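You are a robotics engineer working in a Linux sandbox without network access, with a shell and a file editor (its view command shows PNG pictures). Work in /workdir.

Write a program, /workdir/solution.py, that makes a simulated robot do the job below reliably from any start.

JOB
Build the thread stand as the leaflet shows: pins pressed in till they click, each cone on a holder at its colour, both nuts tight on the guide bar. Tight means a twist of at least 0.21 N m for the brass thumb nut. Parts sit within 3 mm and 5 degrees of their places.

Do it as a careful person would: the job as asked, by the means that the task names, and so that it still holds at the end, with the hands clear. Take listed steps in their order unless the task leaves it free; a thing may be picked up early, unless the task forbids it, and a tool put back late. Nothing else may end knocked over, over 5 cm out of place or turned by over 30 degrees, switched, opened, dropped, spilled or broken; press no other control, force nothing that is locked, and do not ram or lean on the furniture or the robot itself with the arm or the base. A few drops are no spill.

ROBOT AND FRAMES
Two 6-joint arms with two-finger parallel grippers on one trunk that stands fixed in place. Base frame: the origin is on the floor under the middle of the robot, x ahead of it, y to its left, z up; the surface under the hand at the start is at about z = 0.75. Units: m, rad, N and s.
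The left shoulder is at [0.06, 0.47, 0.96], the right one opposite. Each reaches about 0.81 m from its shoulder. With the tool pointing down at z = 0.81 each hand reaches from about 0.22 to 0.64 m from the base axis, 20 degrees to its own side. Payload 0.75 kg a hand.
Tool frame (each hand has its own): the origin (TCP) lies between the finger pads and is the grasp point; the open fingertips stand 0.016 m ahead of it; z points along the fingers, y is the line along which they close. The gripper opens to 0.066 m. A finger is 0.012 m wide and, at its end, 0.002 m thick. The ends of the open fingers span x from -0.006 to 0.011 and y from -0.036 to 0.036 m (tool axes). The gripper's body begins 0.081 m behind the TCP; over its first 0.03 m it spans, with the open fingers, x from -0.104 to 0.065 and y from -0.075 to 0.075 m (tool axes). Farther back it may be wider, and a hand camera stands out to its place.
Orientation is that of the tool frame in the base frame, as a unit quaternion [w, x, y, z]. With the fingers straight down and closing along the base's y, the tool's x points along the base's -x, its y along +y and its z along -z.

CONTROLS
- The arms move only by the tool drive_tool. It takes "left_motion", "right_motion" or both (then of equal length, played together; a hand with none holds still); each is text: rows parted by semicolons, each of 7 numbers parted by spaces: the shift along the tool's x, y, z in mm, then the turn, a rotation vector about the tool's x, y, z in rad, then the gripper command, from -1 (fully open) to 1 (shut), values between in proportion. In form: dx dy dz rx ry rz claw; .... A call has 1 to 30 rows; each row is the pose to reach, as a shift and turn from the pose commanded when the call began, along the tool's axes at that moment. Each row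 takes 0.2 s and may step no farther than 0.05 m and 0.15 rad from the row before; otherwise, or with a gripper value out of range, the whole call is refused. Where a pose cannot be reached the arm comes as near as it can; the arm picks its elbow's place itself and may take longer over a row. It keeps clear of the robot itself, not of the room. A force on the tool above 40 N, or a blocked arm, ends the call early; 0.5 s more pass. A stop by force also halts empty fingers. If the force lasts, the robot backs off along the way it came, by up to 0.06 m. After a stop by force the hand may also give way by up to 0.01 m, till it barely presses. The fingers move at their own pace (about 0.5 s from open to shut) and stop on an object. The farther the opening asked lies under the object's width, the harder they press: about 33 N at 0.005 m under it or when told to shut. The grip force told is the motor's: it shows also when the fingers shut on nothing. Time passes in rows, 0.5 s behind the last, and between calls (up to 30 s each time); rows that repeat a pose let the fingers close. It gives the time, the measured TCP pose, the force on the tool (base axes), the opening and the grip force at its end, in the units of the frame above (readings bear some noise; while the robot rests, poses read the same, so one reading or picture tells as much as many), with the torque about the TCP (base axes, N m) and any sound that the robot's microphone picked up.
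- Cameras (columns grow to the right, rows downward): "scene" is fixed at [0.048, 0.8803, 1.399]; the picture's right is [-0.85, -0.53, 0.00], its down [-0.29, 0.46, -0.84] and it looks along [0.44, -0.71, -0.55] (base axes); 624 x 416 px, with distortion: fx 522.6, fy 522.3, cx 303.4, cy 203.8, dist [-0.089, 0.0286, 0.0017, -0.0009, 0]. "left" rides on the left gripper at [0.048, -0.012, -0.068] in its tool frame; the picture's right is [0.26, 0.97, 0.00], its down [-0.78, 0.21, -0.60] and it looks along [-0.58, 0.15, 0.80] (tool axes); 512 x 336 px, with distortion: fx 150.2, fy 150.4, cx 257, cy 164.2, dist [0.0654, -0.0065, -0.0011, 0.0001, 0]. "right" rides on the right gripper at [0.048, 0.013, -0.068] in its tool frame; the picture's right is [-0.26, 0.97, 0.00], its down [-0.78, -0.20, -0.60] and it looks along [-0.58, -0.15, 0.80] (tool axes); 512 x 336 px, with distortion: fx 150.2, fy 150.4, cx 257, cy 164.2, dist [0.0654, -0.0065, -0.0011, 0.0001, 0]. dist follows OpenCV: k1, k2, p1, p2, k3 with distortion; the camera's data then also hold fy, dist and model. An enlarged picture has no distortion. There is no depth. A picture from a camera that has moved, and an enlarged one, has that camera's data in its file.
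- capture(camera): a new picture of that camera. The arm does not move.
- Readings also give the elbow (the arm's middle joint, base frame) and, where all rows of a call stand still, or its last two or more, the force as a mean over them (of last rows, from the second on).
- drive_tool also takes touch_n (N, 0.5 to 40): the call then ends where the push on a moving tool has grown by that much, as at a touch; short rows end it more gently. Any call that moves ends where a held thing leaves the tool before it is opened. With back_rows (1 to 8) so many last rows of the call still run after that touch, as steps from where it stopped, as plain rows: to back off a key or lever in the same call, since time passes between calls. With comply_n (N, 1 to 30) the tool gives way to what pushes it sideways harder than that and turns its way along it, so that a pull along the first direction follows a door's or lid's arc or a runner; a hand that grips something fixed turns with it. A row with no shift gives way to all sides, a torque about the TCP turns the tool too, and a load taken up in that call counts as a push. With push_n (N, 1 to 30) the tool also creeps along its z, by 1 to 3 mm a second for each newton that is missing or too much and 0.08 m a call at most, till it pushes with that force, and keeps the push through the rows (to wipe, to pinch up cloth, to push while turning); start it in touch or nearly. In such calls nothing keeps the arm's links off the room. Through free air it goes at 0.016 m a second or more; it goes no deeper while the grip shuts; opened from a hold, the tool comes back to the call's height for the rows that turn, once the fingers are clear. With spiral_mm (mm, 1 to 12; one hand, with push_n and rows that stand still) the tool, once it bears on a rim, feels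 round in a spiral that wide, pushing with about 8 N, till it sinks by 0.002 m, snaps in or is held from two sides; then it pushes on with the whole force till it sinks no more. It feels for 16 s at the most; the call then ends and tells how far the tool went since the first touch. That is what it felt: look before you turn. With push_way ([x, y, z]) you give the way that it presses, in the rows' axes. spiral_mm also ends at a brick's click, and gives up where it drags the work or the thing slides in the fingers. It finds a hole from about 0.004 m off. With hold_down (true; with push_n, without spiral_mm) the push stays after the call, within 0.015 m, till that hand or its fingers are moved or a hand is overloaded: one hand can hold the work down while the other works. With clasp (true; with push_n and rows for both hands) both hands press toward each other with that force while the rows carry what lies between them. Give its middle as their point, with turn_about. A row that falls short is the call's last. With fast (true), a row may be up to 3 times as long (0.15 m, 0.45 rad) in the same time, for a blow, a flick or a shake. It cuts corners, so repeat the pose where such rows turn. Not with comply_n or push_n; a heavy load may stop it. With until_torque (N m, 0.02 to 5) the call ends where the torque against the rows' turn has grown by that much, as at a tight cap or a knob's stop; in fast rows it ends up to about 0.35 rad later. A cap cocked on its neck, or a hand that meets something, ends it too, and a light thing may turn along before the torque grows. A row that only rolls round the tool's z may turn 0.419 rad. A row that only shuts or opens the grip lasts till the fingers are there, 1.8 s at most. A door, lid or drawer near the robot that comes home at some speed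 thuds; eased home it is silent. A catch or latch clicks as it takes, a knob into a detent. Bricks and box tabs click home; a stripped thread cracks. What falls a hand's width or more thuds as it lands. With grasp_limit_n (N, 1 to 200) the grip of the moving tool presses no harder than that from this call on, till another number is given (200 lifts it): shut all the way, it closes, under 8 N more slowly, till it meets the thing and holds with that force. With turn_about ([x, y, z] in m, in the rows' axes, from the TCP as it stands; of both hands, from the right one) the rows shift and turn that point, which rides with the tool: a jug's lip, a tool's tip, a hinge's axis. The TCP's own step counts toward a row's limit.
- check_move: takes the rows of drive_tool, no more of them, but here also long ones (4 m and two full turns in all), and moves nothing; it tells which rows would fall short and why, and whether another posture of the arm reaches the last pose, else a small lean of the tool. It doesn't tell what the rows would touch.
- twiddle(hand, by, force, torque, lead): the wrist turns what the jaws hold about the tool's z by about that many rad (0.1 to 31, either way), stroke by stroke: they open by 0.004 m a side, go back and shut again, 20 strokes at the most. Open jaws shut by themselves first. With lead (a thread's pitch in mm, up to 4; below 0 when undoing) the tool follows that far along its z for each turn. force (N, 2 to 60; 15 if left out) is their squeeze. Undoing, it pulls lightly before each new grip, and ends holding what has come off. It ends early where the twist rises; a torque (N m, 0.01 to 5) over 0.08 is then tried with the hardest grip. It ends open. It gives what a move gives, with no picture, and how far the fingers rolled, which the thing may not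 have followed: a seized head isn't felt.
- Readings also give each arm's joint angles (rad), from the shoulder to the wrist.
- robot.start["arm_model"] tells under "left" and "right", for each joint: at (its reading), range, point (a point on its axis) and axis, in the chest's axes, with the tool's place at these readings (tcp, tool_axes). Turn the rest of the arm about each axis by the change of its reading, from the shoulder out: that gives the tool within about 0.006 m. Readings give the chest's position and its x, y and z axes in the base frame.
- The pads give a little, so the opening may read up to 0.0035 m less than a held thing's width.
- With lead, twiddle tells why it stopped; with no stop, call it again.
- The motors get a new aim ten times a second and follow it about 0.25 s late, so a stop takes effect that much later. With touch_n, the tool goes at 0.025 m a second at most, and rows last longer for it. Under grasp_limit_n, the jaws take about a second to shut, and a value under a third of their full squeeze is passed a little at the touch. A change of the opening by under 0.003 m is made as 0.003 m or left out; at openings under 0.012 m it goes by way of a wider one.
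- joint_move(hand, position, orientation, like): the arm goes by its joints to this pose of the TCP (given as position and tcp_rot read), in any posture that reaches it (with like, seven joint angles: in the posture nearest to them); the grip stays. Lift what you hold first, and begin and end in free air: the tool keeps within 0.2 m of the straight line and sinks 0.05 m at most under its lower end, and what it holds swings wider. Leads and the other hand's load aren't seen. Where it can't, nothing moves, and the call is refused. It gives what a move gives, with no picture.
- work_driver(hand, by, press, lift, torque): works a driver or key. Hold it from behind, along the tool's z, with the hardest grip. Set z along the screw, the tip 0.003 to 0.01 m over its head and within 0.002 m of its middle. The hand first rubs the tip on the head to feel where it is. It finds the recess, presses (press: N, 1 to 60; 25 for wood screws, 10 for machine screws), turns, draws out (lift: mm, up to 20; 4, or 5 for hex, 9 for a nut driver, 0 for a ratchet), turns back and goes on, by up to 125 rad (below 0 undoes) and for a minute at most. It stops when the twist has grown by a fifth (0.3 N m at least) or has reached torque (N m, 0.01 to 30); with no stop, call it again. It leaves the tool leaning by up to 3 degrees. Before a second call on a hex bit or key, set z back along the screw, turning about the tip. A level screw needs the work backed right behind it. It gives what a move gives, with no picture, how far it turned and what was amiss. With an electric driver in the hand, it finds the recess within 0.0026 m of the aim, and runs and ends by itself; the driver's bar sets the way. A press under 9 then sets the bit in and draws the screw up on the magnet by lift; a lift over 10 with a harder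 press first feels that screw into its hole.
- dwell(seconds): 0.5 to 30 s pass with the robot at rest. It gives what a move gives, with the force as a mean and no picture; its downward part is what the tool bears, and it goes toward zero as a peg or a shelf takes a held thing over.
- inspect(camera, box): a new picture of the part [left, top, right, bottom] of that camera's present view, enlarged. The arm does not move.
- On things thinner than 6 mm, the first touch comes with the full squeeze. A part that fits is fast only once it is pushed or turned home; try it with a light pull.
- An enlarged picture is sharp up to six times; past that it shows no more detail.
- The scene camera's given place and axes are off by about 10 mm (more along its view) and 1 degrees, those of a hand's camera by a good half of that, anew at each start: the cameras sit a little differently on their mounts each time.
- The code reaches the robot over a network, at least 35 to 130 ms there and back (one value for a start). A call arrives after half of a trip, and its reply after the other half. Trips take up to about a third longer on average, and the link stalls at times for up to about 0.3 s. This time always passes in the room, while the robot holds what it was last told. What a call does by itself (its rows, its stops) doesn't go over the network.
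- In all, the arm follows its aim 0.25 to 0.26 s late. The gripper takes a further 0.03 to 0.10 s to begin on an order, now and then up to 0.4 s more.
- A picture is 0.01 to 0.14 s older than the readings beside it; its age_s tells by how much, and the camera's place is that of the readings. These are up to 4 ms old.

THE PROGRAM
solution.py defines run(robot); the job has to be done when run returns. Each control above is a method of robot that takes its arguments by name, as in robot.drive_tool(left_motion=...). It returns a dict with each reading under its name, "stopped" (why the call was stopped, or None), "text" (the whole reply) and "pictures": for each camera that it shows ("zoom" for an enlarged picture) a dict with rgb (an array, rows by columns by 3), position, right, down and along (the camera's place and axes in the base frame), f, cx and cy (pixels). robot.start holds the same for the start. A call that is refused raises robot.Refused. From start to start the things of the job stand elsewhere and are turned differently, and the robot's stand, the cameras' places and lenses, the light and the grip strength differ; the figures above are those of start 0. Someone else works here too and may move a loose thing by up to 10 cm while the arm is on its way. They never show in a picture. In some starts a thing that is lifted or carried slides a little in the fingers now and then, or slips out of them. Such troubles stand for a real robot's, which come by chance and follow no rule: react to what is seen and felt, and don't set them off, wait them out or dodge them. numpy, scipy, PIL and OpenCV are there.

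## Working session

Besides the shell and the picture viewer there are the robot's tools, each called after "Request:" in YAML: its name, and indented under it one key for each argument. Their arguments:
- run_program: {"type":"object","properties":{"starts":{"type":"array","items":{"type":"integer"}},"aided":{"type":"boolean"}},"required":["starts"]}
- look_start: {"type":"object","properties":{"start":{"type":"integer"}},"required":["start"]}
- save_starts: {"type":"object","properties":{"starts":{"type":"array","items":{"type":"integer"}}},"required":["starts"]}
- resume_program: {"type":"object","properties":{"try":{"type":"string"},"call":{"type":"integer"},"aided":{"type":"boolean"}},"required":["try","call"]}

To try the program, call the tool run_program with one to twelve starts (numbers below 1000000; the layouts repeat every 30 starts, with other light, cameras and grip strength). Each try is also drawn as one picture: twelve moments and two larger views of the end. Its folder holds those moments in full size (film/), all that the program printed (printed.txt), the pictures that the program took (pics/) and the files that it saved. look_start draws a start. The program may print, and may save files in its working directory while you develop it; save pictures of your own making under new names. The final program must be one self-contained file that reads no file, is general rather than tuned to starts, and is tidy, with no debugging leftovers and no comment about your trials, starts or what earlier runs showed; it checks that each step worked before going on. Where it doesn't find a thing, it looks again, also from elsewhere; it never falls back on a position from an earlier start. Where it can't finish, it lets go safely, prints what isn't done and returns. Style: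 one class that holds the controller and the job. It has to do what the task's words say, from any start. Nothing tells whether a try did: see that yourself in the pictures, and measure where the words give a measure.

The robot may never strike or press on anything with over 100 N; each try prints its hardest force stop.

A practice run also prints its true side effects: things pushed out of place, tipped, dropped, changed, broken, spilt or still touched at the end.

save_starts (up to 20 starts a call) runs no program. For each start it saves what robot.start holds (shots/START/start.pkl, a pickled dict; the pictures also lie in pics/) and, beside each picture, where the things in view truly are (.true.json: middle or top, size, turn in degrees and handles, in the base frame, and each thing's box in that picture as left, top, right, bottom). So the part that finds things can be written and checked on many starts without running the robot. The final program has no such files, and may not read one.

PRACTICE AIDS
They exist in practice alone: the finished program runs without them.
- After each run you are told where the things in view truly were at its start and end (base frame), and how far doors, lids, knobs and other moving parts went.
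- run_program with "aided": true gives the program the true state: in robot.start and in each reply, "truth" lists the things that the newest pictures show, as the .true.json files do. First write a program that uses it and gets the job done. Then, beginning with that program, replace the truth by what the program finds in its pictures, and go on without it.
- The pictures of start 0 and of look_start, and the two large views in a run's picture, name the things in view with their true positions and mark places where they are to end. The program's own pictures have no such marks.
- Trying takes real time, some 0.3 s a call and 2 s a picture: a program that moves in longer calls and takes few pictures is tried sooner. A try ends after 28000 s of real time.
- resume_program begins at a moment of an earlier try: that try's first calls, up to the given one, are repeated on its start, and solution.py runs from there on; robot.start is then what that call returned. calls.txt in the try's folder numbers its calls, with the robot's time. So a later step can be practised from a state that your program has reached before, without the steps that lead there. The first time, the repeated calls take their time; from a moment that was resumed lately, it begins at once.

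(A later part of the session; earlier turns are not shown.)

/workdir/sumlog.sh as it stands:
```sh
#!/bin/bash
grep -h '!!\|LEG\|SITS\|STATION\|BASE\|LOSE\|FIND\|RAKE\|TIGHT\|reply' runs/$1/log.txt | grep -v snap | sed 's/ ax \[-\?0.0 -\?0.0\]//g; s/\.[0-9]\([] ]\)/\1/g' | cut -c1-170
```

View /workdir/v.png

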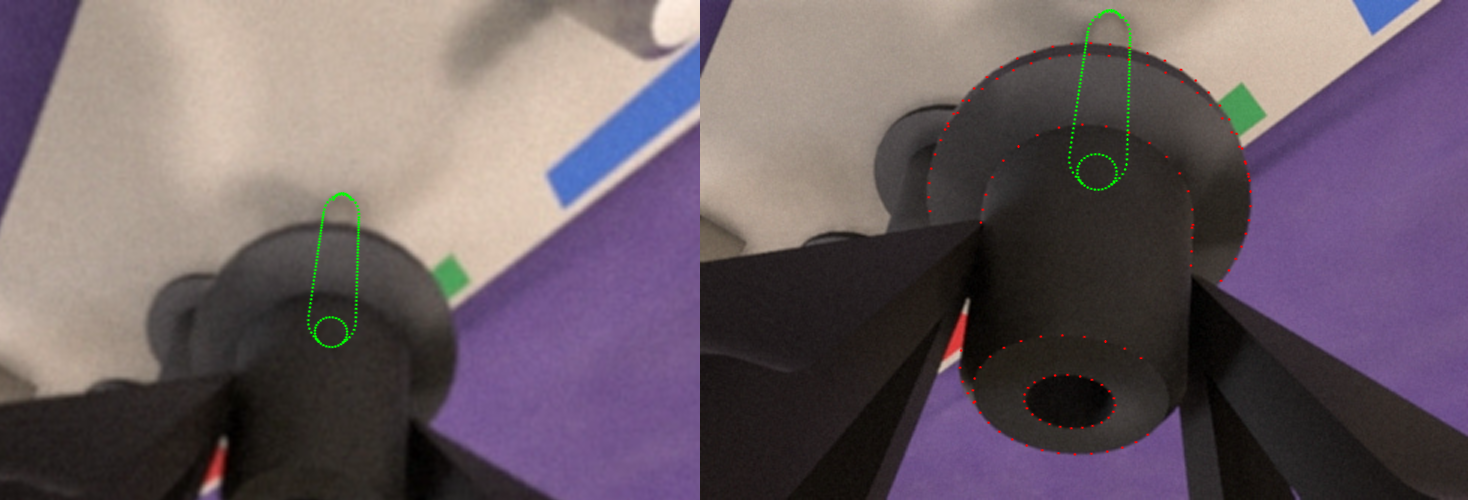

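```bash
cd /workdir; sed -n 44,87p src/b_arm.py; ./sumlog.sh 073_start345 | grep -v 'FIND cone\|FIND holder\|SITS\|LEG cone\|LEG holder' | cut -c1-150 | sed -n 1,60p
```

```text
    def chain(arm, angles):
        """The tool's pose at these joint angles, with a point on each joint's axis, and the axes."""
        rot, place, points, axes = np.eye(3), np.zeros(3), [], []
        for point, axis, turn in zip(arm.points, arm.axes, angles - arm.rest):
            points.append(rot @ point + place)
            axes.append(rot @ axis)
            rot = rot @ rotation(axis * turn)
            place = points[-1] - rot @ point
        return pose(rot, place) @ arm.rest_tool, np.array(points), np.array(axes)

    def solve(self, arm, target, angles):
        """The joint angles near the given ones that put the tool at target, or None."""
        for _ in range(30):
            tool, points, axes = self.chain(arm, angles)
            error = np.r_[target[:3, 3] - tool[:3, 3], rotvec(target[:3, :3] @ tool[:3, :3].T)]
            if np.abs(error).max() < 2e-6:
                return angles
            jacobian = np.c_[np.cross(axes, tool[:3, 3] - points), axes].T
            step = np.linalg.solve(jacobian.T @ jacobian + 1e-7 * np.eye(6), jacobian.T @ error)
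            angles = angles + step * min(1.0, 0.5 / np.abs(step).max())
        return None

    def nearest(self, arm, target, angles):
        """The motors' angles near the given ones that bring the tool as near to target as their ranges let them."""
        low, high = np.maximum(arm.limits[:, 0] + 0.06, [-4, -4, 0.45, -4, -4, -4]), arm.limits[:, 1] - 0.06
        solved = self.solve(arm, target, angles + arm.offsets)
        if solved is not None and ((solved - arm.offsets > low) & (solved - arm.offsets < high)).all():
            return solved - arm.offsets

        def misses(x):
            return to_twist(inverse(target) @ self.chain(arm, x + arm.offsets)[0]) * [1, 1, 1, 0.03, 0.03, 0.03]

        fit = least_squares(misses, np.clip(angles, low, high), bounds=(low, high))
        if np.linalg.norm(fit.fun) > 0.02:
            raise Setback(f"the {arm.hand} arm does not reach {np.round(target[:3, 3], 3)}")
        return fit.x

    def motor_angles(self, arm, tool=None):
        """The motors' angles, finer than they are read, from a read pose of the tool."""
        coarse = np.array(self.reading[arm.hand + "_joint angles"])[JOINTS]
        fine = self.solve(arm, self.read_tool(arm.hand) if tool is None else tool, coarse)
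        return coarse if fine is None else fine

    def tool(self, arm):
77 c37 STATION [270 80 750] yaw -90 ['[-75 10 0]', '[105 20 0]']
145 c67 STATION [268 79 750] yaw -91 False
145 c67 BASE [268 79 750] yaw -91
145 c69  LEG pin [362 -113 760] yaw -90 cost 3 left grasp 64 [-60 30 0] to 0 [257 187 756] yaw 29
194 c115  LEG pin [362 -158 760] yaw -90 cost 3 right grasp 64 [90 20 0] to 1 [256 116 755] ax [0 -0] yaw 74
227 c145  LEG pin [362 -203 760] yaw -90 cost 3 right grasp 64 [-75 20 0] to 2 [254 45 755] yaw 74
276 c185    reply drive_tool ["right hand out of reach, approached as far as the arm can: row 2 (row 2: the arm can't take that pose from this posture
276 c185 !! Setback a move was cut short: out of reach
282 c191    reply drive_tool ["right hand out of reach, approached as far as the arm can: row 1 (row 1: the arm can't take that pose from this posture
282 c191 !! Setback a move was cut short: out of reach
286 c193    reply drive_tool ["right hand out of reach, approached as far as the arm can: row 3 (row 3: the arm can't take that pose from this posture
286 c193 !! Setback a move was cut short: out of reach
297 c202  LEG pin [447 -66 750] yaw 0 cost 3 right grasp 64 [45 20 0] to 2 [254 45 756] ax [0 -0] yaw 74
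350 c256  LEG pin [362 -248 760] yaw -90 cost 4 right grasp 60 [-75 38 0] to 3 [253 -28 755] ax [-0 -0] yaw 164
652 c506  LEG mast [362 -373 758] yaw -90 cost 6 right grasp 137 [90 15 0] to 1 [314 -55 765] ax [0 -0] yaw 89
700 c547  LEG mast [313 -55 765] ax [-0 0] yaw 89 cost 3 left grasp 132 [-91 23 0] to 0 [317 213 767] ax [0 -0] yaw -1
717 c554   LOSE mast grey 1 [315 -63 762] ax [-0 0] yaw 89
717 c554 !! Setback a mast does not come up with the fingers
740 c566   FIND mast 211 [369 -43 758] ax [-5 57] yaw 6
740 c568  LEG mast [362 -309 758] yaw -90 cost 6 right grasp 137 [-0 15 0] to 1 [313 -56 766] ax [0 0] yaw 89
797 c609  LEG mast [309 -52 764] ax [-0 0] yaw 88 cost 3 left grasp 137 [-92 15 0] to 0 [317 215 767] ax [0 -0] yaw -1
847 c651  LEG mast [321 218 761] ax [-0 -0] yaw -1 cost 3 left grasp 137 [-1 15 0] to 0 [316 216 766] ax [-0 0] yaw -1
884 c690  LEG mast [369 -43 758] ax [-5 57] yaw 6 cost 28 left grasp 95 [-84 -0 6] to None [450 -3 757] ax [0 57] yaw -153
891 c693 !! Setback the left arm does not reach [0.354 0.065 0.858]
895 c695  LEG mast [349 164 753] ax [5 -57] yaw 19 cost 28 left grasp 95 [-85 2 -10] to None [450 -3 757] ax [0 57] yaw 90
899 c700 !! Setback a mast lies otherwise than it seemed
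903 c702  LEG mast [370 -54 766] ax [-5 56] yaw 117 cost 28 right grasp 91 [96 15 -2] to None [430 -143 757] ax [0 57] yaw 90
914 c708 !! Setback a mast lies otherwise than it seemed
917 c710  LEG mast [348 146 758] ax [5 -57] yaw -4 None
917 c710   LOSE mast grey None [348 146 758] ax [5 -57] yaw -4
937 c720  LEG mast [351 142 756] ax [5 -57] yaw 4 cost 29 left grasp 95 [96 0 8] to None [542 262 757] ax [-40 -40] yaw -18
950 c724 !! Setback the left arm does not reach [0.366 0.046 0.859]
954 c726  LEG mast [366 -45 746] ax [-4 56] yaw -97 cost 33 left grasp 95 [-85 -5 1] to None [542 262 757] ax [-40 -40] yaw -18
987 c746  LEG mast [403 121 733] ax [39 39] yaw -119 cost 18 left grasp 101 [47 -20 4] to None [450 -70 750] yaw -90
1014 c762    reply drive_tool ['heard: thud']
1014 c763   LOSE mast grey None [451 -74 750] yaw -90
1014 c763 !! Setback a mast is not where it was
1039 c775   FIND mast 294 [446 -58 757] ax [5 57] yaw 175
1039 c775  LEG mast [446 -58 757] ax [5 57] yaw 175 cost 19 left grasp 101 [90 -34 10] to None [450 -70 750] yaw -90
1061 c779 !! Setback the left arm does not reach [0.366 0.176 0.827]
1065 c781  LEG mast [463 125 753] ax [-4 -57] yaw 163 cost 29 left grasp 95 [85 -2 -9] to None [542 262 757] ax [-40 -40] yaw -18
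1088 c799  LEG mast [401 121 735] ax [40 38] yaw -137 cost 16 left grasp 102 [44 -30 -0] to None [450 -70 750] yaw -90
1113 c814    reply drive_tool ['heard: thud']
1115 c816   LOSE mast grey None [450 -73 750] yaw -90
1115 c816 !! Setback a mast is not where it was
1138 c828   FIND mast 320 [419 -263 757] ax [0 57] yaw 179
1138 c828  LEG mast [419 -263 757] ax [0 57] yaw 179 cost 18 right grasp 102 [-88 42 -4] to None [320 -500 750] yaw 0
1181 c848  LEG mast [319 -500 748] yaw 2 cost 3 right grasp 137 [2 15 0] to 1 [311 -51 766] ax [-0 0] yaw 89
1227 c890  LEG bar [256 -244 768] yaw -90 cost 6 right grasp 13 [-90 30 0] to 0 [313 82 952] ax [0 0] yaw 89
1274 c919  LEG nut [309 -199 758] yaw -90 cost 11 right grasp 21 [45 -0 0] to None [400 -30 750] yaw 30
1298 c937  LEG nut [398 -30 750] yaw 0 cost 6 left grasp 21 [-90 20 0] to 0 [314 217 961] ax [0 -0] yaw -91
1431 c1010    reply drive_tool ['stopped in row 12 (left hand): the torque grew by the amount asked; the commanded pose is now the measured one']
1442 c1021   TIGHT 0.04 -2.47
1451 c1029    reply drive_tool ['stopped in row 3 (left hand): the torque grew by the amount asked; the commanded pose is now the measured one']
1462 c1042   TIGHT 0.02 -2.44
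1469 c1049    reply drive_tool ['stopped in row 3 (left hand): the torque grew by the amount asked; the commanded pose is now the measured one']
1478 c1059   TIGHT -0.11 -2.43
1484 c1064    reply drive_tool ['stopped in row 3 (left hand): the torque grew by the amount asked; the commanded pose is now the measured one']
1493 c1075   TIGHT 0.05 -2.40
1500 c1082    reply drive_tool ['stopped in row 3 (left hand): the torque grew by the amount asked; the commanded pose is now the measured one']
```

```bash
cd /workdir; L=runs/073_start345/log.txt; grep -m1 'c185    reply' $L | cut -c1-500; sed -n '/c176 /,/c185 !!/p' $L | cut -c1-130 | tail -9; echo; sed -n '/c540 /,/c554 !!/p' $L | cut -c1-140; echo; sed -n '/c640 /,/c657 /p' $L | cut -c1-140
```

```text
276 c185    reply drive_tool ["right hand out of reach, approached as far as the arm can: row 2 (row 2: the arm can't take that pose from this posture; short by 0.003 m and 0.035 rad)"]
272 c181       #61 pin [254.9 44.6 763.5] ax [1.2 4.6] yaw 74 sh 0.96 mv [-1.0 -4.6 0.2]
272 c181       #62 base n 23 sh 0.42 mv [0.3 0.4 0.0 -0.0 -0.0 -0.1]
272 c181      foot [0.1 -1.7 -1.4]
275 c182    peck 1.2 err [1.2 -0.7 -1.2] [0.1 -0.3 -0.1] F [-1 -4 8] gap 0.0105
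275 c184       #63 pin [254.4 44.7 764.0] ax [1.7 5.6] yaw 74 sh 0.96 mv [-2.3 -5.8 0.3]
275 c184       #64 base n 29 sh 0.40 mv [-0.5 1.2 0.0 0.0 0.0 0.1]
275 c184      foot [0.1 -2.8 -0.8]
276 c185    reply drive_tool ["right hand out of reach, approached as far as the arm can: row 2 (row 2: the arm can't take that po
276 c185 !! Setback a move was cut short: out of reach

696 c540     move err [0.7 1.6 3.1] [0.8 -0.2 -0.2] F [0 0 8] gap 0.0133
696 c540   LOWERED mast [0.7 1.6 0.1]
697 c541     move err [-0.1 0.1 0.0] [0.0 -0.0 -0.0] F [-2 -2 4] gap 0.0133
699 c542     grip [313.8 -52.8 900.3] F [0 -0 2] gap 0.0363
700 c543     move err [0.7 2.0 2.7] [0.2 -0.4 -0.1] F [1 1 -4] gap 0.0363
700 c544       #202 base n 131 sh 0.84 mv [0.3 -0.9 1.0 0.1 0.1 0.1]
700 c545       #203 mast [313.0 -55.3 765.1] ax [-0.0 0.1] yaw 89 sh 0.71 mv [0.1 1.4 -1.9]
700 c545   SITS mast True [-1.4 0.0 -1.9] ax [-0.2 -0.1] yaw 180
700 c545 ADVANCE mast 0
700 c547  LEG mast [313.0 -55.3 765.1] ax [-0.0 0.1] yaw 89 cost 3.3 left grasp 132 [-91 23 0] to 0 [317.8 213.2 767.5] ax [0.1 -0.1] yaw -1
706 c548     travel right [0.370 -0.420 1.080] [6 17 0] err [0.7 0.0 -1.1] [-0.2 0.0 -0.1] F [4 1 1] gap 0.0363
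710 c549     travel left [0.314 -0.027 1.007] [-91 23 0] err [-0.5 -0.7 0.5] [-0.2 0.1 -0.3] F [-6 8 -2] gap 0.0363
710 c550       #204 base n 42 sh 0.93 mv [0.5 0.0 0.5 -0.1 0.2 0.2]
710 c551       #205 mast [315.8 -63.7 762.6] ax [-0.3 0.4] yaw 89 sh 0.82 mv [2.3 -8.4 -2.0]
714 c552     move err [-0.1 0.4 -1.0] [-0.0 -0.4 0.0] F [0 -1 2] gap 0.0363
715 c553     grip [313.7 -63.1 893.2] F [-1 2 4] gap 0.0133
717 c554     move err [-3.5 -1.6 -30.2] [2.4 1.3 -0.8] F [9 -16 -10] gap 0.0133
717 c554   LOSE mast grey 1 [315.8 -63.7 762.6] ax [-0.3 0.4] yaw 89
717 c554 !! Setback a mast does not come up with the fingers
```

```bash
cd /workdir; L=runs/073_start345/log.txt; grep -n 'c554 !!' $L | cut -d: -f1 | while read n; do sed -n "$((n+1)),$((n+4))p" $L | cut -c1-140; done; echo; awk '$2~/^c6(4[4-9]|5[0-7])$/' $L | cut -c1-140; echo; awk '$2~/^c(74[6-9]|75[0-9]|76[0-3])$/' $L | cut -c1-150;  echo; awk '$2~/^c10(0[6-9]|1[0-9]|2[0-9])$/' $L | cut -c1-150; sed -n '/c1100 /,/c1135 /p' $L | grep 'TIGHT\|!!\|nut' | cut -c1-130
```

```text
718 c555     grip [314.5 -56.4 950.4] F [2 -4 -2] gap 0.0331
720 c556     move err [1.3 7.2 31.2] [-2.5 -1.2 0.7] F [-5 8 -4] gap 0.0331
722 c557     grip [369.0 -421.7 1078.6] F [2 1 -0] gap 0.0659
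726 c558     travel left [0.370 0.420 1.080] [-6 17 -0] err [-1.9 0.4 -0.3] [0.5 0.1 0.1] F [4 -0 1] gap 0.0331

843 c644     move err [1.4 -0.1 3.2] [-0.3 -0.4 -0.2] F [-0 0 8] gap 0.0133
843 c644   LOWERED mast [1.4 -0.1 0.2]
844 c645     move err [0.3 -0.2 -0.1] [-0.1 -0.1 -0.1] F [2 -3 9] gap 0.0133
845 c646     grip [317.7 215.8 899.1] F [1 -2 3] gap 0.0363
847 c647     move err [-0.9 -0.5 2.1] [-0.4 -0.0 0.1] F [1 -0 -4] gap 0.0363
847 c648       #237 base n 67 sh 0.96 mv [-0.9 -1.1 -0.0 -0.1 -0.1 -0.3]
847 c649       #238 mast [321.6 218.2 761.7] ax [-0.4 -0.1] yaw -1 sh 0.74 mv [5.4 1.7 -4.3]
847 c649   SITS mast False [-1.8 5.4 -4.3] ax [0.2 -0.2] yaw 90
847 c649 ADVANCE mast 0
847 c651  LEG mast [321.6 218.2 761.7] ax [-0.4 -0.1] yaw -1 cost 3.2 left grasp 137 [-1 15 0] to 0 [316.2 216.5 766.0] ax [-0.1 0.1] yaw -1
849 c652     travel left [0.303 0.218 1.004] [-1 15 0] err [-0.3 -1.6 0.3] [0.0 0.0 -0.2] F [-3 3 -2] gap 0.0363
849 c653       #239 base n 62 sh 0.93 mv [0.5 0.5 0.2 -0.1 -0.1 0.2]
849 c654       #240 mast [321.2 217.7 762.2] ax [-0.1 0.1] yaw -3 sh 0.90 mv [-0.9 -0.9 0.3]
852 c655     move err [-0.6 0.5 -0.3] [0.2 -0.1 0.3] F [-0 -0 2] gap 0.0363
853 c656     grip [320.1 216.7 898.6] F [-1 -0 3] gap 0.0133
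855 c657     move err [0.7 -0.2 -0.8] [-0.1 -0.1 -0.1] F [1 -2 -5] gap 0.0133

987 c746       #280 mast [545.2 263.0 756.7] ax [-40.2 -40.8] yaw -40 sh 0.65 mv [0.7 1.6 -0.3]
987 c746       #281 mast [545.1 261.1 758.1] ax [-40.1 -40.9] yaw 143 sh 0.78 mv [0.7 -0.3 1.1]
987 c746       #282 mast [403.6 121.4 733.0] ax [39.6 39.2] yaw -119 sh 0.80 mv [4.8 5.6 -24.0]
987 c746 ADVANCE mast 1
987 c746  LEG mast [403.6 121.4 733.0] ax [39.6 39.2] yaw -119 cost 18.3 left grasp 101 [47 -20 4] to None [450.0 -70.0 750.0] ax [-0.0 -0.0] yaw -90
990 c747     travel left [0.496 0.206 0.896] [47 -20 4] err [-0.9 0.0 0.6] [-0.1 -0.2 -0.2] F [-8 4 -1] gap 0.0363
990 c749       #283 mast [407.9 124.9 732.7] ax [39.6 39.2] yaw -119 sh 0.82 mv [4.3 3.5 -0.2]
990 c749       #284 mast [408.7 125.1 734.8] ax [39.7 39.4] yaw -126 sh 0.72 mv [5.1 3.8 1.8]
990 c749       #285 mast [541.6 257.6 772.1] ax [-40.0 -40.2] yaw -124 sh 0.75 mv [-4.2 -4.8 -9.3]
992 c750     move err [-0.7 -0.4 0.8] [-0.2 0.2 0.3] F [1 1 2] gap 0.0363
992 c751       #286 mast [405.1 124.3 733.7] ax [39.9 38.9] yaw -115 sh 0.79 mv [-2.8 -0.6 0.9]
992 c751       #287 mast [407.1 125.5 738.7] ax [40.1 39.5] yaw -105 sh 0.80 mv [-0.8 0.6 5.9]
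992 c751       #288 mast [548.6 265.4 753.0] ax [-39.8 -41.2] yaw 126 sh 0.74 mv [-1.4 -0.4 -28.4]
994 c752     move err [-0.5 -0.6 -0.3] [0.2 0.1 0.3] F [1 -0 2] gap 0.0363
995 c753     grip [474.0 190.2 769.8] F [2 -0 5] gap 0.0133
997 c754     move err [-0.5 0.7 -1.6] [0.2 -0.1 -0.3] F [1 -0 -6] gap 0.0133
997 c755       #289 mast [400.0 128.2 790.0] ax [41.1 38.0] yaw 67 sh 0.55 mv [-4.1 2.8 3.2]
997 c755       #290 mast [399.7 121.6 808.9] ax [40.8 40.2] yaw 123 sh 0.70 mv [-4.5 -3.7 22.1]
1008 c757     travel left [0.448 -0.057 0.881] [-89 69 -1] err [0.9 1.5 -1.9] [0.2 0.1 0.3] F [1 -1 2] gap 0.0133
1008 c758       #291 mast [449.5 -66.3 777.9] ax [0.4 -0.8] yaw -90 sh 0.95 mv [-1.4 1.8 -0.1]
1010 c759     move err [1.5 -1.2 7.3] [-0.8 -0.1 0.0] F [-5 7 6] gap 0.0133
1011 c760     move err [0.2 -0.8 0.3] [-0.3 -0.0 0.1] F [-2 2 1] gap 0.0133
1012 c761     grip [449.2 -60.4 857.3] F [-4 4 2] gap 0.0363
1014 c762    reply drive_tool ['heard: thud']
1014 c762     move err [-1.7 0.5 -1.1] [0.0 0.1 -0.4] F [6 -4 -3] gap 0.0363
1014 c763       #292 mast [455.9 -73.5 750.0] ax [-0.3 -0.0] yaw -90 sh 0.21 mv [4.0 0.6 0.0]
1014 c763   LOSE mast grey None [451.9 -74.1 750.0] ax [0.0 0.0] yaw -90
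1014 c763 !! Setback a mast is not where it was

1423 c1007       #372 nut [313.7 217.0 961.2] ax [-0.2 0.3] yaw -91 sh 0.90 mv [-0.1 -1.0 -0.6]
1424 c1008     move err [-0.3 0.4 -0.5] [0.1 0.0 0.3] F [5 -4 1] gap 0.0378
1426 c1009     grip [312.9 217.4 981.6] F [4 -4 0] gap 0.0273
1431 c1010    reply drive_tool ['stopped in row 12 (left hand): the torque grew by the amount asked; the commanded pose is now the measured one']
1432 c1011     grip [312.5 217.6 981.5] F [0 -0 0] gap 0.0378
1435 c1013       #373 nut [313.7 217.0 960.6] ax [-0.3 0.2] yaw -90 sh 0.92 mv [-0.1 0.1 -0.6]
1436 c1014     move err [1.0 -1.5 2.6] [-0.4 -0.5 0.2] F [-1 1 -2] gap 0.0378
1437 c1015     move err [1.0 -0.8 1.2] [-0.3 -0.4 0.2] F [2 -2 1] gap 0.0378
1438 c1016     grip [314.3 217.5 980.9] F [0 -0 0] gap 0.0269
1442 c1021   TIGHT 0.04 -2.47
1444 c1022     grip [314.8 218.8 980.8] F [1 -1 1] gap 0.0382
1445 c1024       #374 nut [313.9 217.3 960.7] ax [-0.3 0.3] yaw -90 sh 0.93 mv [0.2 0.3 0.1]
1446 c1025     move err [1.8 0.7 1.2] [-0.2 -0.3 0.3] F [-2 2 -3] gap 0.0382
1447 c1026     move err [0.3 -0.2 2.5] [-0.3 0.1 0.4] F [1 -1 1] gap 0.0382
1448 c1027     move err [-0.0 0.4 1.1] [-0.0 -0.2 -0.0] F [1 -0 1] gap 0.0382
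1450 c1028     grip [314.2 217.7 981.3] F [-1 1 3] gap 0.0277
1451 c1029    reply drive_tool ['stopped in row 3 (left hand): the torque grew by the amount asked; the commanded pose is now the measured one']
```

```bash
cd /workdir && wc -l src/*.py && cat src/a1_head.py src/b_arm.py
```

```text
   275 src/a1_head.py
   219 src/a2_shapes.py
   105 src/a3_space.py
   222 src/a4_maps.py
   255 src/b_arm.py
   255 src/c_plan.py
   277 src/d0_survey.py
   447 src/d_handle.py
   120 src/e_base.py
   138 src/f_job.py
    12 src/z_run.py
  2325 total
"""Builds the thread stand of the leaflet with two arms, guided by the hand cameras.

Poses are 4 x 4 matrices in the robot's base frame, lengths are in metres.
"""
from contextlib import contextmanager, suppress
from itertools import product
from types import SimpleNamespace

import cv2
import numpy as np
from scipy import ndimage
from scipy.optimize import least_squares
from scipy.spatial.distance import cdist
from scipy.spatial.transform import Rotation

HANDS = ("left", "right")
TABLE = 0.75
UP = np.array([0.0, 0.0, 1.0])
DOWN = np.diag([-1.0, 1.0, -1.0])
OPEN = 0.066
SAFE_HEIGHT = 0.878

# The twist to be read at the wrist for a tight nut: 0.21 N m, and a margin for the joint's friction.
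# Below FREE, a nut still runs freely.
TIGHT, FREE = 0.32, 0.07

# The arms: readings of the six real joints, and how far each trails its aim
# (rad per N m of weight; rad of friction; rad of friction per N m).
JOINTS = [0, 1, 3, 4, 5, 6]
SAG = np.array([0, 2.55, 2.6, 18, 10, 0]) / 1000
FRICTION = np.array([2.5, 3.2, 3.2, 3.0, 3.6, 3.3]) / 1000
LOAD_FRICTION = np.array([0, 1.5, 1.6, 5, 6, 0]) / 1000
UPPER_ARM, FOREARM, HAND_LENGTH = 0.306, 0.3, 0.2

# Corners of a finger in the tool's frame (mm), y counted from its gripping face.
FINGER = [(x, y, z) for z, half, thick in ((17, 7.5, 4), (-20, 14, 18), (-45, 20, 39), (-62, 22, 39))
          for x in (-half, half) for y in (-0.5, thick)]

# The stand's base, in its own frame: x along it, z up from the table.
PLATE = np.array([0.155, 0.067, 0.016])
HOLES = np.array([[x, -0.013, 0.016] for x in (-0.108, -0.036, 0.036, 0.108)])
MARKS = HOLES * [1, 0, 1] + [0, -0.056, 0]
SOCKETS = np.array([[x, 0.047, 0.056] for x in (-0.135, 0.135)])

# Where the foot of each part is to end, in the base's frame and in the leaflet's order.
SEATS = {"pin": HOLES - UP * 0.010, "holder": HOLES, "cone": HOLES + UP * 0.004, "mast": SOCKETS - UP * 0.04,
         "bar": SOCKETS.mean(0, keepdims=True) + UP * 0.146, "nut": SOCKETS + UP * 0.154}

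# Ways to hold each kind of part, the best first: the height above its foot in mm, the lean of the fingers
# from its axis in degrees and, for a hold with the fingertips, how many mm the tool stays back.
# ROLLS are sideways leans that a hold may have besides. SHIFTS are further holds that only serve to
# turn a fallen part over, and TURNS the tilts at which it is let go on the table meanwhile.
HOLDS = {"pin": [(64, 20), (64, 10), (64, 30), (60, 38), (55, 46), (50, 56, 12)],
         "holder": [(34, lean) for lean in (5, -5, 15, 25, 35, 45)],
         "cone": [(84, lean) for lean in (5, -5, 15, 25, 35, 45)],
         "mast": [(137, 15), (138, 5), (132, 23), (124, 30)],
         "bar": [(13, lean) for lean in (0, 10, 20, 30, 40)] + [(17, 0), (17, 15)],
         "nut": [(21, lean) for lean in (0, 10, 20, 30, 40)],
         "socket": [(-9, lean) for lean in (10, 0, 20, 30, 40, 48)]}
ROLLS = {"bar": (8, -8, 16, -16)}
SHIFTS = {kind: [(height, lean * way, back) for lean in leans for way in (1, -1)] for kind, height, back, leans in (
    ("pin", 42, 12, (70, 90, 110)),
    ("holder", 34, 0, (65, 77, 88, 105, 125)),
    ("cone", 72, 0, (45, 55, 65, 80, 97, 115, 130)),
    ("mast", 95, 11, (48, 56, 72, 90, 110)),
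    ("nut", 12, 11, (50, 57, 75, 100, 138, 146, 170)))}
TURNS = {"pin": (90,), "holder": (33, 110), "cone": (96.7,), "mast": (90,), "bar": (), "nut": (20, 104)}

# spins: in how many turns a part is the same; width: what the fingers hold; opening: their gap round it;
# rise: the lift that frees it; depth: how far it slides into its seat; sure: the share of its edges
# that a picture of it shows at least; play: how far it may turn between the pads.
KINDS = {name: SimpleNamespace(**dict(zip("spins width opening rise depth sure play".split(), row))) for name, *row in (
    ("pin", 24, 0.012, 0.032, 0.04, 0.010, 0.45, 0.02),
    ("holder", 24, 0.033, 0.056, 0.03, 0.070, 0.62, 0.04),
    ("cone", 24, 0.044, 0.064, 0.03, 0.066, 0.55, 0.04),
    ("mast", 4, 0.014, 0.036, 0.055, 0.040, 0.42, 0.008),
    ("bar", 2, 0.024, 0.036, 0.03, 0.020, 0.55, 0.02),
    ("nut", 24, 0.027, 0.046, 0.03, 0.012, 0.6, 0.04),
    ("socket", 4, 0.028, 0.054, 0.04, 0.0, 0.0, 0.0))}

# Level offsets that cover a widening disc evenly, for seeking a hole.
SPIRAL = np.array([[np.cos(2.4 * k), np.sin(2.4 * k), 0] for k in range(24)]) * np.sqrt(np.arange(24))[:, None]


@contextmanager
def trying_hold(part, tool):
    """Leaves a hold noted as failed, unless the steps within come to their end."""
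    part.failed_holds.append(tool)
    yield
    part.failed_holds.pop()


def rotation(vector):
    return cv2.Rodrigues(np.array(vector, float))[0]


def rotvec(matrix):
    return Rotation.from_matrix(matrix[:3, :3]).as_rotvec()


def pose(rot=np.eye(3), place=(0, 0, 0)):
    out = np.eye(4)
    out[:3, :3], out[:3, 3] = rot, place
    return out


def from_twist(six):
    return pose(rotation(six[3:6]), six[:3])


def to_twist(matrix):
    return np.r_[matrix[:3, 3], rotvec(matrix)]


def inverse(matrix):
    return pose(matrix[:3, :3].T, -matrix[:3, :3].T @ matrix[:3, 3])


def apply(matrix, points):
    return np.asarray(points) @ matrix[:3, :3].T + matrix[:3, 3]


def shifted(matrix, shift):
    return pose(matrix[:3, :3], matrix[:3, 3] + shift)


def flat_pose(x, y, yaw, z=TABLE):
    return pose(rotation(UP * yaw), (x, y, z))


def heading(matrix):
    return np.arctan2(matrix[1, 0], matrix[0, 0])


def wrap(angle):
    return (angle + np.pi) % (2 * np.pi) - np.pi


def unit(vector):
    return vector / (np.linalg.norm(vector, axis=-1, keepdims=True) + 1e-12)


def square_up(matrix):
    u, _, vt = np.linalg.svd(matrix)
    return u @ vt


def hand_rotation(yaw, pitch=0.0):
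    """Fingers down, the camera looking towards yaw, the fingers leaning that way by pitch."""
    return rotation(UP * yaw) @ rotation([0, -pitch, 0]) @ DOWN


def along_axis(axis):
    """The rotation that has its z along an axis and its y level."""
    return rotation(UP * np.arctan2(axis[1], axis[0])) @ rotation([0, np.arccos(np.clip(axis[2], -1, 1)), 0])


def flattened(matrix):
    return flat_pose(*matrix[:2, 3], heading(matrix))


def tilt_of(matrix):
    return np.arccos(np.clip(matrix[2, 2], -1, 1))


def blend(a, b, t):
    """The pose a share t of the way from a to b."""
    turn = rotvec(b[:3, :3] @ a[:3, :3].T)
    return pose(rotation(turn * t) @ a[:3, :3], a[:3, 3] + t * (b[:3, 3] - a[:3, 3]))


def project(view, points, camera=None):
    """Pixels at which points show in a view."""
    local = apply(inverse(view.pose if camera is None else camera), points)
    depth = np.maximum(local[..., 2], 1e-4)
    x, y = local[..., 0] / depth, local[..., 1] / depth
    k1, k2, p1, p2 = view.dist[:4]
    r2 = np.minimum(x * x + y * y, 5)
    gain = 1 + k1 * r2 + k2 * r2 * r2
    return np.stack([view.f * (x * gain + 2 * p1 * x * y + p2 * (r2 + 2 * x * x)) + view.cx,
                     view.fy * (y * gain + p1 * (r2 + 2 * y * y) + 2 * p2 * x * y) + view.cy], -1)


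def rays(view, pixels):
    lens = np.array([[view.f, 0, view.cx], [0, view.fy, view.cy], [0, 0, 1]])
    flat = cv2.undistortPointsIter(np.array(pixels, float).reshape(-1, 1, 2), lens, view.dist,
                                   None, None, (3, 30, 1e-8))[:, 0]
    return unit(np.c_[flat, np.ones(len(flat))]) @ view.pose[:3, :3].T


def in_picture(view, pixels, margin=3):
    size = np.array(view.rgb.shape[1::-1])
    return ((pixels > margin) & (pixels < size - 1 - margin)).all(-1)


def sample(image, pixels):
    """The values of an image between its pixels."""
    grid = np.asarray(pixels, np.float32)
    single = grid.ndim == 2
    grid = np.ascontiguousarray(grid[:, None] if single else grid)
    out = cv2.remap(image, grid, None, cv2.INTER_LINEAR, borderMode=cv2.BORDER_REPLICATE)
    return out[:, 0] if single else out


def line_edge(a, b, count, margin=0.12):
    """An edge is an array of rows: a point on it and its direction there."""
    a, b = np.array(a, float), np.array(b, float)
    share = np.linspace(margin, 1 - margin, count)[:, None]
    return np.c_[a + (b - a) * share, np.tile(unit(b - a), (count, 1))]


def box_edge(centre, half, counts, sense=1, margin=0.15):
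    """A level rectangle; with sense 1 its inside lies to the left, seen from above."""
    corners = np.array(centre) + np.array([[-1, -1, 0], [1, -1, 0], [1, 1, 0], [-1, 1, 0]]) * [*half[:2], 0]
    sides = [line_edge(corners[i], corners[(i + 1) % 4], counts[i % 2], margin) for i in range(4)]
    return np.vstack(sides) * [1, 1, 1, sense, sense, sense]


def ring_edge(centre, radius, count, sense=1):
    """A level circle; with sense 1 its inside lies to the left, seen from above."""
    angle = np.arange(count) * 2 * np.pi / count
    out = np.c_[np.cos(angle), np.sin(angle), 0 * angle]
    return np.c_[np.array(centre) + radius * out, sense * np.cross(UP, out)]


def moved_edge(matrix, edge):
    return np.c_[apply(matrix, edge[:, :3]), edge[:, 3:] @ matrix[:3, :3].T]


def edge_pixels(view, edge, camera=None):
    """An edge's pixels, and its normals there, which point to its left."""
    pixels = project(view, edge[:, :3], camera)
    along = unit(project(view, edge[:, :3] + 1e-4 * edge[:, 3:], camera) - pixels)
    return pixels, np.c_[along[:, 1], -along[:, 0]]


def find_steps(image, pixels, normals, reach):
    """The steepest rise of the image along each normal (of a colour image: its steepest change)."""
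    offsets = np.arange(-reach - 2, reach + 2.01, 0.5)
    along = np.c_[-normals[:, 1], normals[:, 0]]
    grid = pixels[:, None] + normals[:, None] * offsets[None, :, None]
    profile = sum(sample(image, grid + k * along[:, None]) for k in (-1, 0, 1)) / 3
    slope = 2 * ndimage.gaussian_filter1d(profile, 1.6, axis=1, order=1)
    if slope.ndim == 3:
        slope = np.linalg.norm(slope, axis=2)
    peak = np.zeros(slope.shape, bool)
    peak[:, 4:-4] = (slope[:, 4:-4] >= slope[:, 3:-5]) & (slope[:, 4:-4] >= slope[:, 5:-3])
    score = np.maximum(slope, 0) * peak * np.exp(-0.5 * (offsets / reach) ** 2)
    best = np.clip(score.argmax(1), 1, len(offsets) - 2)
    row = np.arange(len(pixels))
    before, top, after = slope[row, best - 1], slope[row, best], slope[row, best + 1]
    strength = top * (score[row, best] > 0)
    fine = np.clip(0.25 * (before - after) / np.minimum(before - 2 * top + after, -1e-6), -0.5, 0.5)
    return pixels + normals * (offsets[best] + fine)[:, None], strength


def base_edges():
    """The edges of the base, with its light faces to their left."""
    edges = [box_edge((0, 0, PLATE[2]), PLATE, (30, 14), margin=0.04)]
    edges += [box_edge(mark, (0.01985, 0.00685), (6, 4), -1) for mark in MARKS]
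    edges += [ring_edge(hole, 0.0036, 16, -1) for hole in HOLES]
    for socket in SOCKETS:
        edges += [box_edge(socket, (0.014, 0.014), (7, 7)), box_edge(socket, (0.0073, 0.0073), (5, 5), -1)]
    return np.vstack(edges)


BASE_EDGES = base_edges()


class Unfinished(Exception):
    """A step of the job could not be done."""


class Setback(Unfinished):
    """A step went wrong in a way that another try may put right."""

class ThreadStandBuilder:
    """The controller of both arms, and the job."""

    def __init__(self, robot):
        self.robot = robot
        self.reading = robot.start
        self.arms = {hand: self.new_arm(hand) for hand in HANDS}
        self.base, self.base_lost, self.base_confirmed = None, False, False
        self.parts, self.fixtures = [], []
        self.sightings, self.stations = [], []
        self.free = self.zone = None
        self.from_clutter = np.ones(GRID.shape[:2])
        self.clicked = False

    # ---------------------------------------------------------------- kinematics

    def new_arm(self, hand):
        """An arm's model, its errors as far as they are known, and its state."""
        start = self.robot.start
        model = start["arm_model"][hand]
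        chest = pose(square_up(np.array(start["chest axes"]).T), start["chest position"])
        tool = chest @ pose(square_up(np.array(model["tool_axes"]).T), model["tcp"])
        picture = start["pictures"][hand]
        return SimpleNamespace(
            hand=hand, side=1 if hand == "left" else -1, rest_tool=tool,
            rest=np.array(model["at"])[JOINTS], limits=np.array(model["range"])[JOINTS],
            points=apply(chest, np.array(model["point"])[JOINTS]),
            axes=unit(np.array(model["axis"])[JOINTS]) @ chest[:3, :3].T,
            nominal_mount=inverse(self.read_tool(hand)) @ self.read_camera(picture),
            mount=np.zeros(6), offsets=np.zeros(6), sense=np.zeros(6), aim=None, opening=OPEN,
            white=np.full(3, np.percentile(picture["rgb"].min(2), 97)), held=None, in_hand=None, parked=False)

    def read_tool(self, hand):
        w, x, y, z = self.reading[hand + "_tcp_rot"]
        return pose(Rotation.from_quat([x, y, z, w]).as_matrix(), self.reading[hand + "_position"])

    @staticmethod
    def read_camera(picture):
        axes = np.array([picture["right"], picture["down"], picture["along"]]).T
        return pose(square_up(axes), picture["position"])

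    @staticmethod
    def chain(arm, angles):
        """The tool's pose at these joint angles, with a point on each joint's axis, and the axes."""
        rot, place, points, axes = np.eye(3), np.zeros(3), [], []
        for point, axis, turn in zip(arm.points, arm.axes, angles - arm.rest):
            points.append(rot @ point + place)
            axes.append(rot @ axis)
            rot = rot @ rotation(axis * turn)
            place = points[-1] - rot @ point
        return pose(rot, place) @ arm.rest_tool, np.array(points), np.array(axes)

    def solve(self, arm, target, angles):
        """The joint angles near the given ones that put the tool at target, or None."""
        for _ in range(30):
            tool, points, axes = self.chain(arm, angles)
            error = np.r_[target[:3, 3] - tool[:3, 3], rotvec(target[:3, :3] @ tool[:3, :3].T)]
            if np.abs(error).max() < 2e-6:
                return angles
            jacobian = np.c_[np.cross(axes, tool[:3, 3] - points), axes].T
            step = np.linalg.solve(jacobian.T @ jacobian + 1e-7 * np.eye(6), jacobian.T @ error)
            angles = angles + step * min(1.0, 0.5 / np.abs(step).max())
        return None

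    def nearest(self, arm, target, angles):
        """The motors' angles near the given ones that bring the tool as near to target as their ranges let them."""
        low, high = np.maximum(arm.limits[:, 0] + 0.06, [-4, -4, 0.45, -4, -4, -4]), arm.limits[:, 1] - 0.06
        solved = self.solve(arm, target, angles + arm.offsets)
        if solved is not None and ((solved - arm.offsets > low) & (solved - arm.offsets < high)).all():
            return solved - arm.offsets

        def misses(x):
            return to_twist(inverse(target) @ self.chain(arm, x + arm.offsets)[0]) * [1, 1, 1, 0.03, 0.03, 0.03]

        fit = least_squares(misses, np.clip(angles, low, high), bounds=(low, high))
        if np.linalg.norm(fit.fun) > 0.02:
            raise Setback(f"the {arm.hand} arm does not reach {np.round(target[:3, 3], 3)}")
        return fit.x

    def motor_angles(self, arm, tool=None):
        """The motors' angles, finer than they are read, from a read pose of the tool."""
        coarse = np.array(self.reading[arm.hand + "_joint angles"])[JOINTS]
        fine = self.solve(arm, self.read_tool(arm.hand) if tool is None else tool, coarse)
        return coarse if fine is None else fine

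    def tool(self, arm):
        """Where the tool truly is."""
        return self.chain(arm, self.motor_angles(arm) + arm.offsets)[0]

    def lag(self, arm, angles, sense, push=0.0):
        """How far the joints rest from their aims after moving in the given senses, pushing down so hard."""
        tool, points, axes = self.chain(arm, angles)
        weights = [(7.85, (points[1] + points[2]) / 2, 2), (7.85, (points[2] + points[4]) / 2, 3),
                   (8.83, apply(tool, (0.005, 0, -0.11)), 6), (-push, tool[:3, 3], 6)]
        torque = np.zeros(6)
        for weight, centre, joints in weights:
            torque[:joints] += (axes * np.cross(centre - points, -weight * UP)).sum(1)[:joints]
        return SAG * torque - sense * (FRICTION + LOAD_FRICTION * np.abs(torque))

    # ---------------------------------------------------------------- motion

    def call(self, control, **arguments):
        reply = getattr(self.robot, control)(**arguments)
        if "left_position" in reply:
            self.reading = reply
            self.clicked |= "snap" in reply["text"]
        return reply

    def gap(self, arm):
        return self.reading[arm.hand + "_finger_gap"]

    def grips(self, arm, kind):
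        return 0.55 * KINDS[kind].width < self.gap(arm) < KINDS[kind].width + 0.011

    def force(self, arm):
        return np.array(self.reading.get(arm.hand + "_mean force") or self.reading[arm.hand + "_ft_force"])

    @staticmethod
    def rows(arm, twists, gap=None):
        claw = 1 - 2 * (arm.opening if gap is None else gap) / OPEN
        text = "; ".join(" ".join(f"{value:.5f}" for value in (*(row[:3] * 1000), *row[3:], claw)) for row in twists)
        return {arm.hand + "_motion": text}

    def guess_aim(self, arm):
        """Estimates the pose that is commanded from where the joints have come to rest."""
        angles = self.motor_angles(arm)
        arm.aim = self.chain(arm, angles - self.lag(arm, angles, arm.sense))[0]

    def lead(self, arm, path, pushes=None):
        """The poses to command for a path of true poses, leading each joint by its sag and friction."""
        if arm.aim is None:
            self.guess_aim(arm)
        angles, sense, steps = self.motor_angles(arm), arm.sense, []
        for target, push in zip(path, np.zeros(len(path)) if pushes is None else pushes):
            step = self.nearest(arm, target, angles) - angles
            sense = np.clip(sense + step / 0.001, -1, 1)
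            angles = angles + step
            steps.append(self.chain(arm, angles - self.lag(arm, angles, sense, push))[0])
        arm.sense = sense
        return steps

    def play(self, arms, aims, **options):
        """Commands a list of poses to each of the arms, in step."""
        queue = list(zip(*aims))
        while queue:
            rows = [np.zeros((len(arms), 6))]
            while queue and len(rows) <= 30:
                row = np.array([to_twist(inverse(arm.aim) @ aim) for arm, aim in zip(arms, queue[0])])
                if len(rows) > 1 and np.linalg.norm(row[:, 3:], axis=1).max() > 2.8:
                    break
                parts = np.ceil((np.linalg.norm((row - rows[-1]).reshape(-1, 2, 3), axis=2) / [0.049, 0.145]).max())
                rows.append(rows[-1] + (row - rows[-1]) / max(parts, 1))
                if parts <= 1:
                    queue.pop(0)
            motions = {}
            for arm, twists in zip(arms, np.swapaxes(rows[1:], 0, 1)):
                motions.update(self.rows(arm, twists))
                arm.aim = arm.aim @ from_twist(twists[-1])
            reply = self.call("drive_tool", **motions, **options)
            if reply["stopped"] or "out of reach" in reply["text"]:
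                for arm in arms:
                    arm.aim = None
                raise Setback(f"a move was cut short: {reply['stopped'] or 'out of reach'}")
            for arm in arms:
                if arm.held is not None and not self.grips(arm, arm.held.kind):
                    raise Setback(f"the {arm.held.kind} has slipped from the fingers")

    def follow(self, arm, path, pushes=None, **options):
        """Drives through true poses, one a row."""
        self.play([arm], [self.lead(arm, path, pushes)], **options)

    @staticmethod
    def line(start, target, step):
        turn = np.linalg.norm(rotvec(inverse(start) @ target))
        count = int(np.ceil(max(np.linalg.norm(target[:3, 3] - start[:3, 3]) / step, turn / 0.1) - 1e-3))
        return [blend(start, target, t) for t in eased(count + (count > 1))]

    def move(self, arm, *targets, step=0.035, **options):
        """Straight lines through the targets."""
        path = [self.tool(arm)]
        for target in targets:
            path += self.line(path[-1], target, step)
        self.follow(arm, path[1:] or path, **options)
        self.note_rest(arm)

    def note_rest(self, arm):
        """After a move through free air, draws the tracked aim towards what the joints show."""
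        if self.force(arm)[2] > 7:
            return
        tracked = arm.aim
        self.guess_aim(arm)
        far = np.abs(to_twist(inverse(tracked) @ arm.aim) / [1, 1, 1, 3, 3, 3]).max() > 0.008
        arm.aim = blend(tracked, arm.aim, 1.0 if far else 0.3)

    def grip(self, arm, gap, force=200):
        """Opens or shuts the fingers to a gap, pressing no harder than force."""
        arm.opening = gap
        self.call("drive_tool", **self.rows(arm, [np.zeros(6)] * 3), grasp_limit_n=force)

    def wound(self, arm):
        """How far the last joint is turned about the tool's z."""
        return -arm.side * self.motor_angles(arm)[5]

    def roll(self, arm, turn, **options):
        """Turns the last joint alone. Returns whether the turn was stopped."""
        if arm.aim is None:
            self.guess_aim(arm)
        twists = np.linspace(np.zeros(6), [0, 0, 0, 0, 0, turn], int(abs(turn) / 0.4) + 2)[1:]
        reply = self.call("drive_tool", **self.rows(arm, twists), **options)
        arm.aim = self.read_tool(arm.hand) if reply["stopped"] else arm.aim @ from_twist(twists[-1])
        if "out of reach" in reply["text"]:
            arm.aim = None
            raise Setback("the hand cannot turn here")
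        return bool(reply["stopped"])

    # ---------------------------------------------------------------- pictures

    def camera(self, arm, angles, offsets=None, mount=None):
        offsets, mount = (arm.offsets, arm.mount) if offsets is None else (offsets, mount)
        return self.chain(arm, angles + offsets)[0] @ from_twist(mount) @ arm.nominal_mount

    def view_of(self, arm, picture, angles, gap):
        """A picture of a hand's camera with its lens and its true pose."""
        return SimpleNamespace(
            picture=picture, rgb=picture["rgb"].astype(np.float32), f=picture["f"], fy=picture.get("fy", picture["f"]),
            cx=picture["cx"], cy=picture["cy"], dist=np.array(picture.get("dist", np.zeros(5)), float),
            angles=angles, pose=self.camera(arm, angles), tool=self.chain(arm, angles + arm.offsets)[0],
            gap=gap, arm=arm, white=arm.white)

    def lens(self, arm):
        """A hand's camera as it stands now, without taking a picture."""
        return self.view_of(arm, self.robot.start["pictures"][arm.hand], self.motor_angles(arm), self.gap(arm))

    def view(self, arm, box=None):
        """Takes a picture, or an enlarged one of a box in it."""
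        if box is None:
            picture = self.robot.capture(camera=arm.hand)["pictures"][arm.hand]
        else:
            picture = self.robot.inspect(camera=arm.hand, box=[int(v) for v in box])["pictures"]["zoom"]
        angles = self.motor_angles(arm, self.read_camera(picture) @ inverse(arm.nominal_mount))
        return self.view_of(arm, picture, angles, self.gap(arm))

    def zoom(self, arm, points, margin=0.006):
        """A picture enlarged as far as it can be to show the points."""
        lens = self.lens(arm)
        size = np.array(lens.rgb.shape[1::-1], float)
        border = lens.f * margin / np.linalg.norm(points - lens.pose[:3, 3], axis=1)[:, None]
        pixels = project(lens, points)
        low, high = np.clip((pixels - border).min(0), 0, size), np.clip((pixels + border).max(0), 0, size)
        half = size / 2 * max(((high - low) / size).max(), 1 / 6)
        if half[0] > 0.45 * size[0]:
            return self.view(arm)
        middle = np.clip((low + high) / 2, half, size - half)
        return self.view(arm, np.r_[middle - half, middle + half])
```

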